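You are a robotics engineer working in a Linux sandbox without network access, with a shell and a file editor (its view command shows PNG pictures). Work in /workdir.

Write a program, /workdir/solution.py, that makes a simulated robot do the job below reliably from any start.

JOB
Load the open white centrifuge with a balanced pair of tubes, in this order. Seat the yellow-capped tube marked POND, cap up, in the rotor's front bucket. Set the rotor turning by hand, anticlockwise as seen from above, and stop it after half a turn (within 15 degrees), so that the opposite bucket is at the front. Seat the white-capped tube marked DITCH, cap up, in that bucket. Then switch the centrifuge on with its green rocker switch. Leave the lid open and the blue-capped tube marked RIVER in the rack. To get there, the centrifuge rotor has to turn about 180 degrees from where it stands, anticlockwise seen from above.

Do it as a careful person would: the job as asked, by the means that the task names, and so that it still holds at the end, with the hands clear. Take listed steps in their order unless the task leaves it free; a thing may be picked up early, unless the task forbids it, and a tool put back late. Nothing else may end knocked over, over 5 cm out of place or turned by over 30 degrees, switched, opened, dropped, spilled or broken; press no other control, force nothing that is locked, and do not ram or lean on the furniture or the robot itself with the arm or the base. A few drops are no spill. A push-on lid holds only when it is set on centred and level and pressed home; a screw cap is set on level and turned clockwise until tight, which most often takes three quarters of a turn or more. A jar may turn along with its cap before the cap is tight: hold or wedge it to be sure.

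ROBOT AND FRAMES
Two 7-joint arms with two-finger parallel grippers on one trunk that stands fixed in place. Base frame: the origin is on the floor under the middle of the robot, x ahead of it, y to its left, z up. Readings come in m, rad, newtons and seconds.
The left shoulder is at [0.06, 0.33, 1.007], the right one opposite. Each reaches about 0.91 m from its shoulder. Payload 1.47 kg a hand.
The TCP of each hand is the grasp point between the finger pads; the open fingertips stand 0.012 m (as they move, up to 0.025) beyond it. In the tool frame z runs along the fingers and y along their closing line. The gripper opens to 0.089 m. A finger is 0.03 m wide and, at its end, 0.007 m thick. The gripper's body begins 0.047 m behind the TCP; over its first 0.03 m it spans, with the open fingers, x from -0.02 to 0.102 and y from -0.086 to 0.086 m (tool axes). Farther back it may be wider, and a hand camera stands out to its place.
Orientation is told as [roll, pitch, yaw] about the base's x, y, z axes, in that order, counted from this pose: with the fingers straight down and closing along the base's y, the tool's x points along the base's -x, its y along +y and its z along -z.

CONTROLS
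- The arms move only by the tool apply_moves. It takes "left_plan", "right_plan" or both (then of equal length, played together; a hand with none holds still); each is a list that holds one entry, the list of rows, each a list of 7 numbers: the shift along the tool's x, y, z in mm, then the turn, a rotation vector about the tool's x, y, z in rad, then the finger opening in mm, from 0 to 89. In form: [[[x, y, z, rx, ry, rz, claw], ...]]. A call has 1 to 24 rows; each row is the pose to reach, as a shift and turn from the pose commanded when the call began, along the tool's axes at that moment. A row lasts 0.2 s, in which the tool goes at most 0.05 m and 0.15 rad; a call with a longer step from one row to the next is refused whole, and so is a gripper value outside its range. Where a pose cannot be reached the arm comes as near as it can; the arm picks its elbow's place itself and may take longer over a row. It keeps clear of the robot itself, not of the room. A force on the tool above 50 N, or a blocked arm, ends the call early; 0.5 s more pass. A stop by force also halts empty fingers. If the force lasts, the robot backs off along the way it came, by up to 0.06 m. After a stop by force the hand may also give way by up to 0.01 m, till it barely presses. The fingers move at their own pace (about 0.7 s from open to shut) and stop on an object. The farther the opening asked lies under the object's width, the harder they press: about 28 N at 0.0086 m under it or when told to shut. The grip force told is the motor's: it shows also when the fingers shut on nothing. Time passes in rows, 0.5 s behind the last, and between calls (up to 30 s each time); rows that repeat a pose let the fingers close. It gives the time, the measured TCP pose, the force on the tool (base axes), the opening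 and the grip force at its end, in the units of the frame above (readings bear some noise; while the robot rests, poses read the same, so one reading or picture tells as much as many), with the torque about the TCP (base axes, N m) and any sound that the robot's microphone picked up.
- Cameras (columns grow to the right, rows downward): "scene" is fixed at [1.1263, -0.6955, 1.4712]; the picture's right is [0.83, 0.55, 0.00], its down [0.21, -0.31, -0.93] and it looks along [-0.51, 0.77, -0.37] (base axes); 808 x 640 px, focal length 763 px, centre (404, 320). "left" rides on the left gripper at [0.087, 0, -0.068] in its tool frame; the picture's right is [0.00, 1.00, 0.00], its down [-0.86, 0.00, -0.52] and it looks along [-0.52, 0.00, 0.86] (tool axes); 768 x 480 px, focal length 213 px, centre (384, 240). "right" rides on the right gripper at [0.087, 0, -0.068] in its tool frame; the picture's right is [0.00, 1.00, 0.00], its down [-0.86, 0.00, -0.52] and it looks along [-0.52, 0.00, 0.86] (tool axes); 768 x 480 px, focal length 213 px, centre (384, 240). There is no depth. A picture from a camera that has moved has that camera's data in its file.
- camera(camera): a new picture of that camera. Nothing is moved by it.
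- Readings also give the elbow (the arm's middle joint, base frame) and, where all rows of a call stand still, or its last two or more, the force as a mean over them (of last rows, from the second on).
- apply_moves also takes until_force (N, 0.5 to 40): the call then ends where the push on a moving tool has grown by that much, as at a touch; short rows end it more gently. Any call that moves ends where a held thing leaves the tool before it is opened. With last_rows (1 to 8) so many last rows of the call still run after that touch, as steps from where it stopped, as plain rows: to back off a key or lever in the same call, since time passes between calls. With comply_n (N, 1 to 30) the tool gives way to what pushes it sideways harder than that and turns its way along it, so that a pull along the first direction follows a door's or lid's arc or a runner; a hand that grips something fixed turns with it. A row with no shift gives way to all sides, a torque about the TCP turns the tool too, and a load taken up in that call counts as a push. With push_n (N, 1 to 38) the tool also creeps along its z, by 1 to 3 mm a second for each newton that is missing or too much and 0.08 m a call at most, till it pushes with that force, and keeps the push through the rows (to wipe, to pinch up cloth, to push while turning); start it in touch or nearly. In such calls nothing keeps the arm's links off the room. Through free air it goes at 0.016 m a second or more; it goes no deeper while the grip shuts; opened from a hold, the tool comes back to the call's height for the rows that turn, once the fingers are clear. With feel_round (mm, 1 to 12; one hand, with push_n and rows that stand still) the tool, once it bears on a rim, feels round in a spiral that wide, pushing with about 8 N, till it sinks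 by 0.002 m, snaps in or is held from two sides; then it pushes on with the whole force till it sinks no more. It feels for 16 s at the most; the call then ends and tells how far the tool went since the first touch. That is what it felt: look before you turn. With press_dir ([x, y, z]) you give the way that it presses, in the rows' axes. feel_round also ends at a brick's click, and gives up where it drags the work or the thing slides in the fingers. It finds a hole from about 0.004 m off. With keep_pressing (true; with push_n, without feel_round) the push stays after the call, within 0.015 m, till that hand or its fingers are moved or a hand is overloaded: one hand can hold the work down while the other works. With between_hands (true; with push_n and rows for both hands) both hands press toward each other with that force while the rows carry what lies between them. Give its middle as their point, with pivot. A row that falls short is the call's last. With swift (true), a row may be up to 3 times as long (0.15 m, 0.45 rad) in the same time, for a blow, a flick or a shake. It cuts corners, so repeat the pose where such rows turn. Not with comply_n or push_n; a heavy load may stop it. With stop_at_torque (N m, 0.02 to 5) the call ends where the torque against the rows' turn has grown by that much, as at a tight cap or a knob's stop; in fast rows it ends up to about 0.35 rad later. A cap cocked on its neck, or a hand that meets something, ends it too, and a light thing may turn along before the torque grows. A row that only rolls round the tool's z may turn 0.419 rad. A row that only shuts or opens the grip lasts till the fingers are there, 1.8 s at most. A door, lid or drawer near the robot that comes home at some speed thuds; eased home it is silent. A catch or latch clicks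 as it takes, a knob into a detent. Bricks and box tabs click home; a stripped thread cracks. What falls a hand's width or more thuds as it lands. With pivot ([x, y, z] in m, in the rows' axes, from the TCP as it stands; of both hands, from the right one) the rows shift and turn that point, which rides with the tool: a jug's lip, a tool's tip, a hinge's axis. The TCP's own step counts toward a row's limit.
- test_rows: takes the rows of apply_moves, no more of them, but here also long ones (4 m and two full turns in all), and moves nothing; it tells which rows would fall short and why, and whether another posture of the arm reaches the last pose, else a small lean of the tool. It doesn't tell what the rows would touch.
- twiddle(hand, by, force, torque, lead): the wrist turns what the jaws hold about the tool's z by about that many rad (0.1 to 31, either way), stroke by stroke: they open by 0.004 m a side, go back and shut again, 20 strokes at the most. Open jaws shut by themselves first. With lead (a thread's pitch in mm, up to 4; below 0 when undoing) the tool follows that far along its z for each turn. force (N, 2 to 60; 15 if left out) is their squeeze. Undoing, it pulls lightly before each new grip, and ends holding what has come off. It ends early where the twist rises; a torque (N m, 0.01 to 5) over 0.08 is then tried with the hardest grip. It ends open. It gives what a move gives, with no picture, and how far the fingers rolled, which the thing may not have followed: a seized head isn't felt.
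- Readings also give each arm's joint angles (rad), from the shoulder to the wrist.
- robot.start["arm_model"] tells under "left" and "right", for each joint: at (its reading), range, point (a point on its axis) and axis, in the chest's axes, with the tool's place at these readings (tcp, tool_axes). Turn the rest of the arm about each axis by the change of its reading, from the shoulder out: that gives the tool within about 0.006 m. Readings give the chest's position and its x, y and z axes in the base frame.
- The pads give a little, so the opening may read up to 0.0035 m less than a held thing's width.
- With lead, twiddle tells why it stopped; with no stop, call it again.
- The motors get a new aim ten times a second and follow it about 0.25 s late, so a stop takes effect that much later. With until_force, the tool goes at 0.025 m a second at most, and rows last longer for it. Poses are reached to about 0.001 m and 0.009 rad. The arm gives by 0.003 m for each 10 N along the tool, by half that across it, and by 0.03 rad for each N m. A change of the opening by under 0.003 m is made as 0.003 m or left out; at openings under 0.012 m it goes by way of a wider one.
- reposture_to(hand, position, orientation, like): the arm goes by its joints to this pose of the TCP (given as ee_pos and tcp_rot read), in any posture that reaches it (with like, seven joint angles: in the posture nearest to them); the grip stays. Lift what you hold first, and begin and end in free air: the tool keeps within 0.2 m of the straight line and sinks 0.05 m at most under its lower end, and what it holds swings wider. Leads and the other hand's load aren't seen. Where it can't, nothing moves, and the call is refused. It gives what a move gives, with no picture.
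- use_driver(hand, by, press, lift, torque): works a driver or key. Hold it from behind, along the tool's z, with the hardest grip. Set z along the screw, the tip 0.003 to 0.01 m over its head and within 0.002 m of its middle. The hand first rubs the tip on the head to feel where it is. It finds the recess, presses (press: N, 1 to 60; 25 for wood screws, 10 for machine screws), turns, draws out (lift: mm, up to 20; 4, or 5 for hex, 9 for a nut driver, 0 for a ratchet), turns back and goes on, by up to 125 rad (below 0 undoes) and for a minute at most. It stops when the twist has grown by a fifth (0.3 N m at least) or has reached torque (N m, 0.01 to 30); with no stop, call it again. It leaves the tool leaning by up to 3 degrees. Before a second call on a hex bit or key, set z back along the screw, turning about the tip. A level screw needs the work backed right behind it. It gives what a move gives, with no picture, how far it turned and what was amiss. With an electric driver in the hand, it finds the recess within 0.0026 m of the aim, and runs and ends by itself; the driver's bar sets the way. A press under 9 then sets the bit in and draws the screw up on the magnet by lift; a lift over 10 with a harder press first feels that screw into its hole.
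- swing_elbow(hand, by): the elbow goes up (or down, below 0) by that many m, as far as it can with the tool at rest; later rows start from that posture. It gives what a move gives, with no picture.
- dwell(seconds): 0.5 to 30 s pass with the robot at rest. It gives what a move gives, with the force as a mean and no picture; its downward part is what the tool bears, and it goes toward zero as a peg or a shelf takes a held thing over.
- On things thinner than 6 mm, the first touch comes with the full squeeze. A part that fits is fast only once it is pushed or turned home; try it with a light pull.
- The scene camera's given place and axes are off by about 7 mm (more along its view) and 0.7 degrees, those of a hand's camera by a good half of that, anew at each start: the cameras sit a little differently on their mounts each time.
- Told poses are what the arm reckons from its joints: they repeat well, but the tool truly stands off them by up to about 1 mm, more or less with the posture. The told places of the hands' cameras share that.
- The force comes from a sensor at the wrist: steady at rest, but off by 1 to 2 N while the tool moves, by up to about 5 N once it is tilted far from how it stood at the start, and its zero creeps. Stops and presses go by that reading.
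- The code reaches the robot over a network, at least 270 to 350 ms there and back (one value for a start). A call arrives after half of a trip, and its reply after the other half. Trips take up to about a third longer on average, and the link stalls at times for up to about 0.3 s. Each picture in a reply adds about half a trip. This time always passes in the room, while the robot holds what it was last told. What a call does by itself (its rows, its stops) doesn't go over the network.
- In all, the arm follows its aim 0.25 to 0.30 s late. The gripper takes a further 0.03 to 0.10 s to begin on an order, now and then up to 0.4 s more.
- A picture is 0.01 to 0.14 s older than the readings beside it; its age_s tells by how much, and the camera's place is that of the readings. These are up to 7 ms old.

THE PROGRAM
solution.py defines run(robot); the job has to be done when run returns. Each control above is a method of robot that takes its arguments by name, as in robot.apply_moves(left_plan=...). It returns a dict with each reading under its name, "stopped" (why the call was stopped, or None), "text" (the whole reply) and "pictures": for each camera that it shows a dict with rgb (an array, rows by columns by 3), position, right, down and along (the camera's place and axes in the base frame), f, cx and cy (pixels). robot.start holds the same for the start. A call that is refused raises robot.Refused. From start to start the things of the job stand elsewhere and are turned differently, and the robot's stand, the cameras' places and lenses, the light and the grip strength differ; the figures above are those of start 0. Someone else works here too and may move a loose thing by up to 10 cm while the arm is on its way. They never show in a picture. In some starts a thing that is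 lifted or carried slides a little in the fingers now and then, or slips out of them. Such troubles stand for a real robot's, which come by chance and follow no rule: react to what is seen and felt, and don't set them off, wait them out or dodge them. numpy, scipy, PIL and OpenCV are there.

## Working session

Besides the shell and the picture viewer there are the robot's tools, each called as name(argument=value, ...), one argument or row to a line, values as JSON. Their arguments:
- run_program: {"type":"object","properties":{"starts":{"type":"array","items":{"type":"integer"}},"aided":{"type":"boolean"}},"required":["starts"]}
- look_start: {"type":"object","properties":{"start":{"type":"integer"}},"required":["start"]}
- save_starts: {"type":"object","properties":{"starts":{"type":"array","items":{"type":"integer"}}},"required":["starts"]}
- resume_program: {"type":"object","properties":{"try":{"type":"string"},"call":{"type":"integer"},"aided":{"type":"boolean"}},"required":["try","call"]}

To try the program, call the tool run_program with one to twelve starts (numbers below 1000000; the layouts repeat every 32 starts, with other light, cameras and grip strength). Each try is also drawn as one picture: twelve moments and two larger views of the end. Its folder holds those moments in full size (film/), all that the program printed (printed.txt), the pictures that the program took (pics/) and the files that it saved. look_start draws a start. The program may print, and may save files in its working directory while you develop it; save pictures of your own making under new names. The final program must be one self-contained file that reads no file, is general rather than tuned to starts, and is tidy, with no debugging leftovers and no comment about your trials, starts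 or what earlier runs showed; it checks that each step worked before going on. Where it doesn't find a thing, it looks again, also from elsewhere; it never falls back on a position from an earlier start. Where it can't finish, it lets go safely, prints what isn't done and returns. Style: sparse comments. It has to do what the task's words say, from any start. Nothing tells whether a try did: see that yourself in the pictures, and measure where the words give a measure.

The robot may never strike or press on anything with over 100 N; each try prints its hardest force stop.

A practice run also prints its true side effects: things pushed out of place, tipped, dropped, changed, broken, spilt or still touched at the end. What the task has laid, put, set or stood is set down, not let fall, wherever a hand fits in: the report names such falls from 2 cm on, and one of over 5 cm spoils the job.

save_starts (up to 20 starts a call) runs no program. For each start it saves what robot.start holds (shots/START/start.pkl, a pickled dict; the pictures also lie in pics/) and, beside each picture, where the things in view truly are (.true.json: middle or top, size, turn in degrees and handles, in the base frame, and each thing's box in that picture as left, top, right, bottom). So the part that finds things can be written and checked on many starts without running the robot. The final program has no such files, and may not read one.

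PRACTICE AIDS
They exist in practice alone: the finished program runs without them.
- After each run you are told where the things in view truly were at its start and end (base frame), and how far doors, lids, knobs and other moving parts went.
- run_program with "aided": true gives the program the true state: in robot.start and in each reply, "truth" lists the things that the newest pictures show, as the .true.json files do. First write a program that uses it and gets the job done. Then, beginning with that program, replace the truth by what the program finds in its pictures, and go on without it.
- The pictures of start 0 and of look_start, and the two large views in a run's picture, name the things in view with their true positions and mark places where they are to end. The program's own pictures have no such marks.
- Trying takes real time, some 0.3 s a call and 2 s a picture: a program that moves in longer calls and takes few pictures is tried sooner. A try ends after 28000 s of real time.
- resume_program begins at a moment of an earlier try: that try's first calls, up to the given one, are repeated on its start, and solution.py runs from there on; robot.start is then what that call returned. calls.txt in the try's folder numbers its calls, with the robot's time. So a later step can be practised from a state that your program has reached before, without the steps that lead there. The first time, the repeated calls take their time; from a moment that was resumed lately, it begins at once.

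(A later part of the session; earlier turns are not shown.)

View /tmp/m1.png

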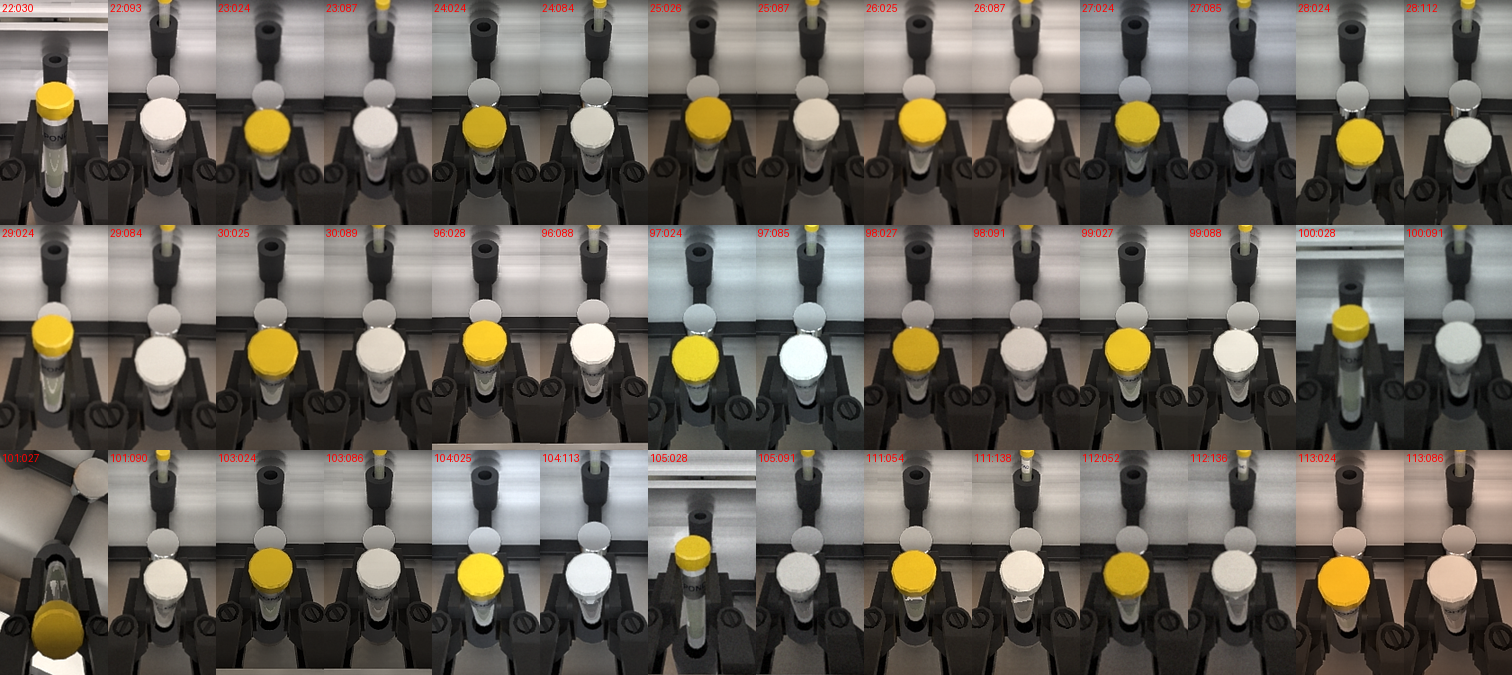

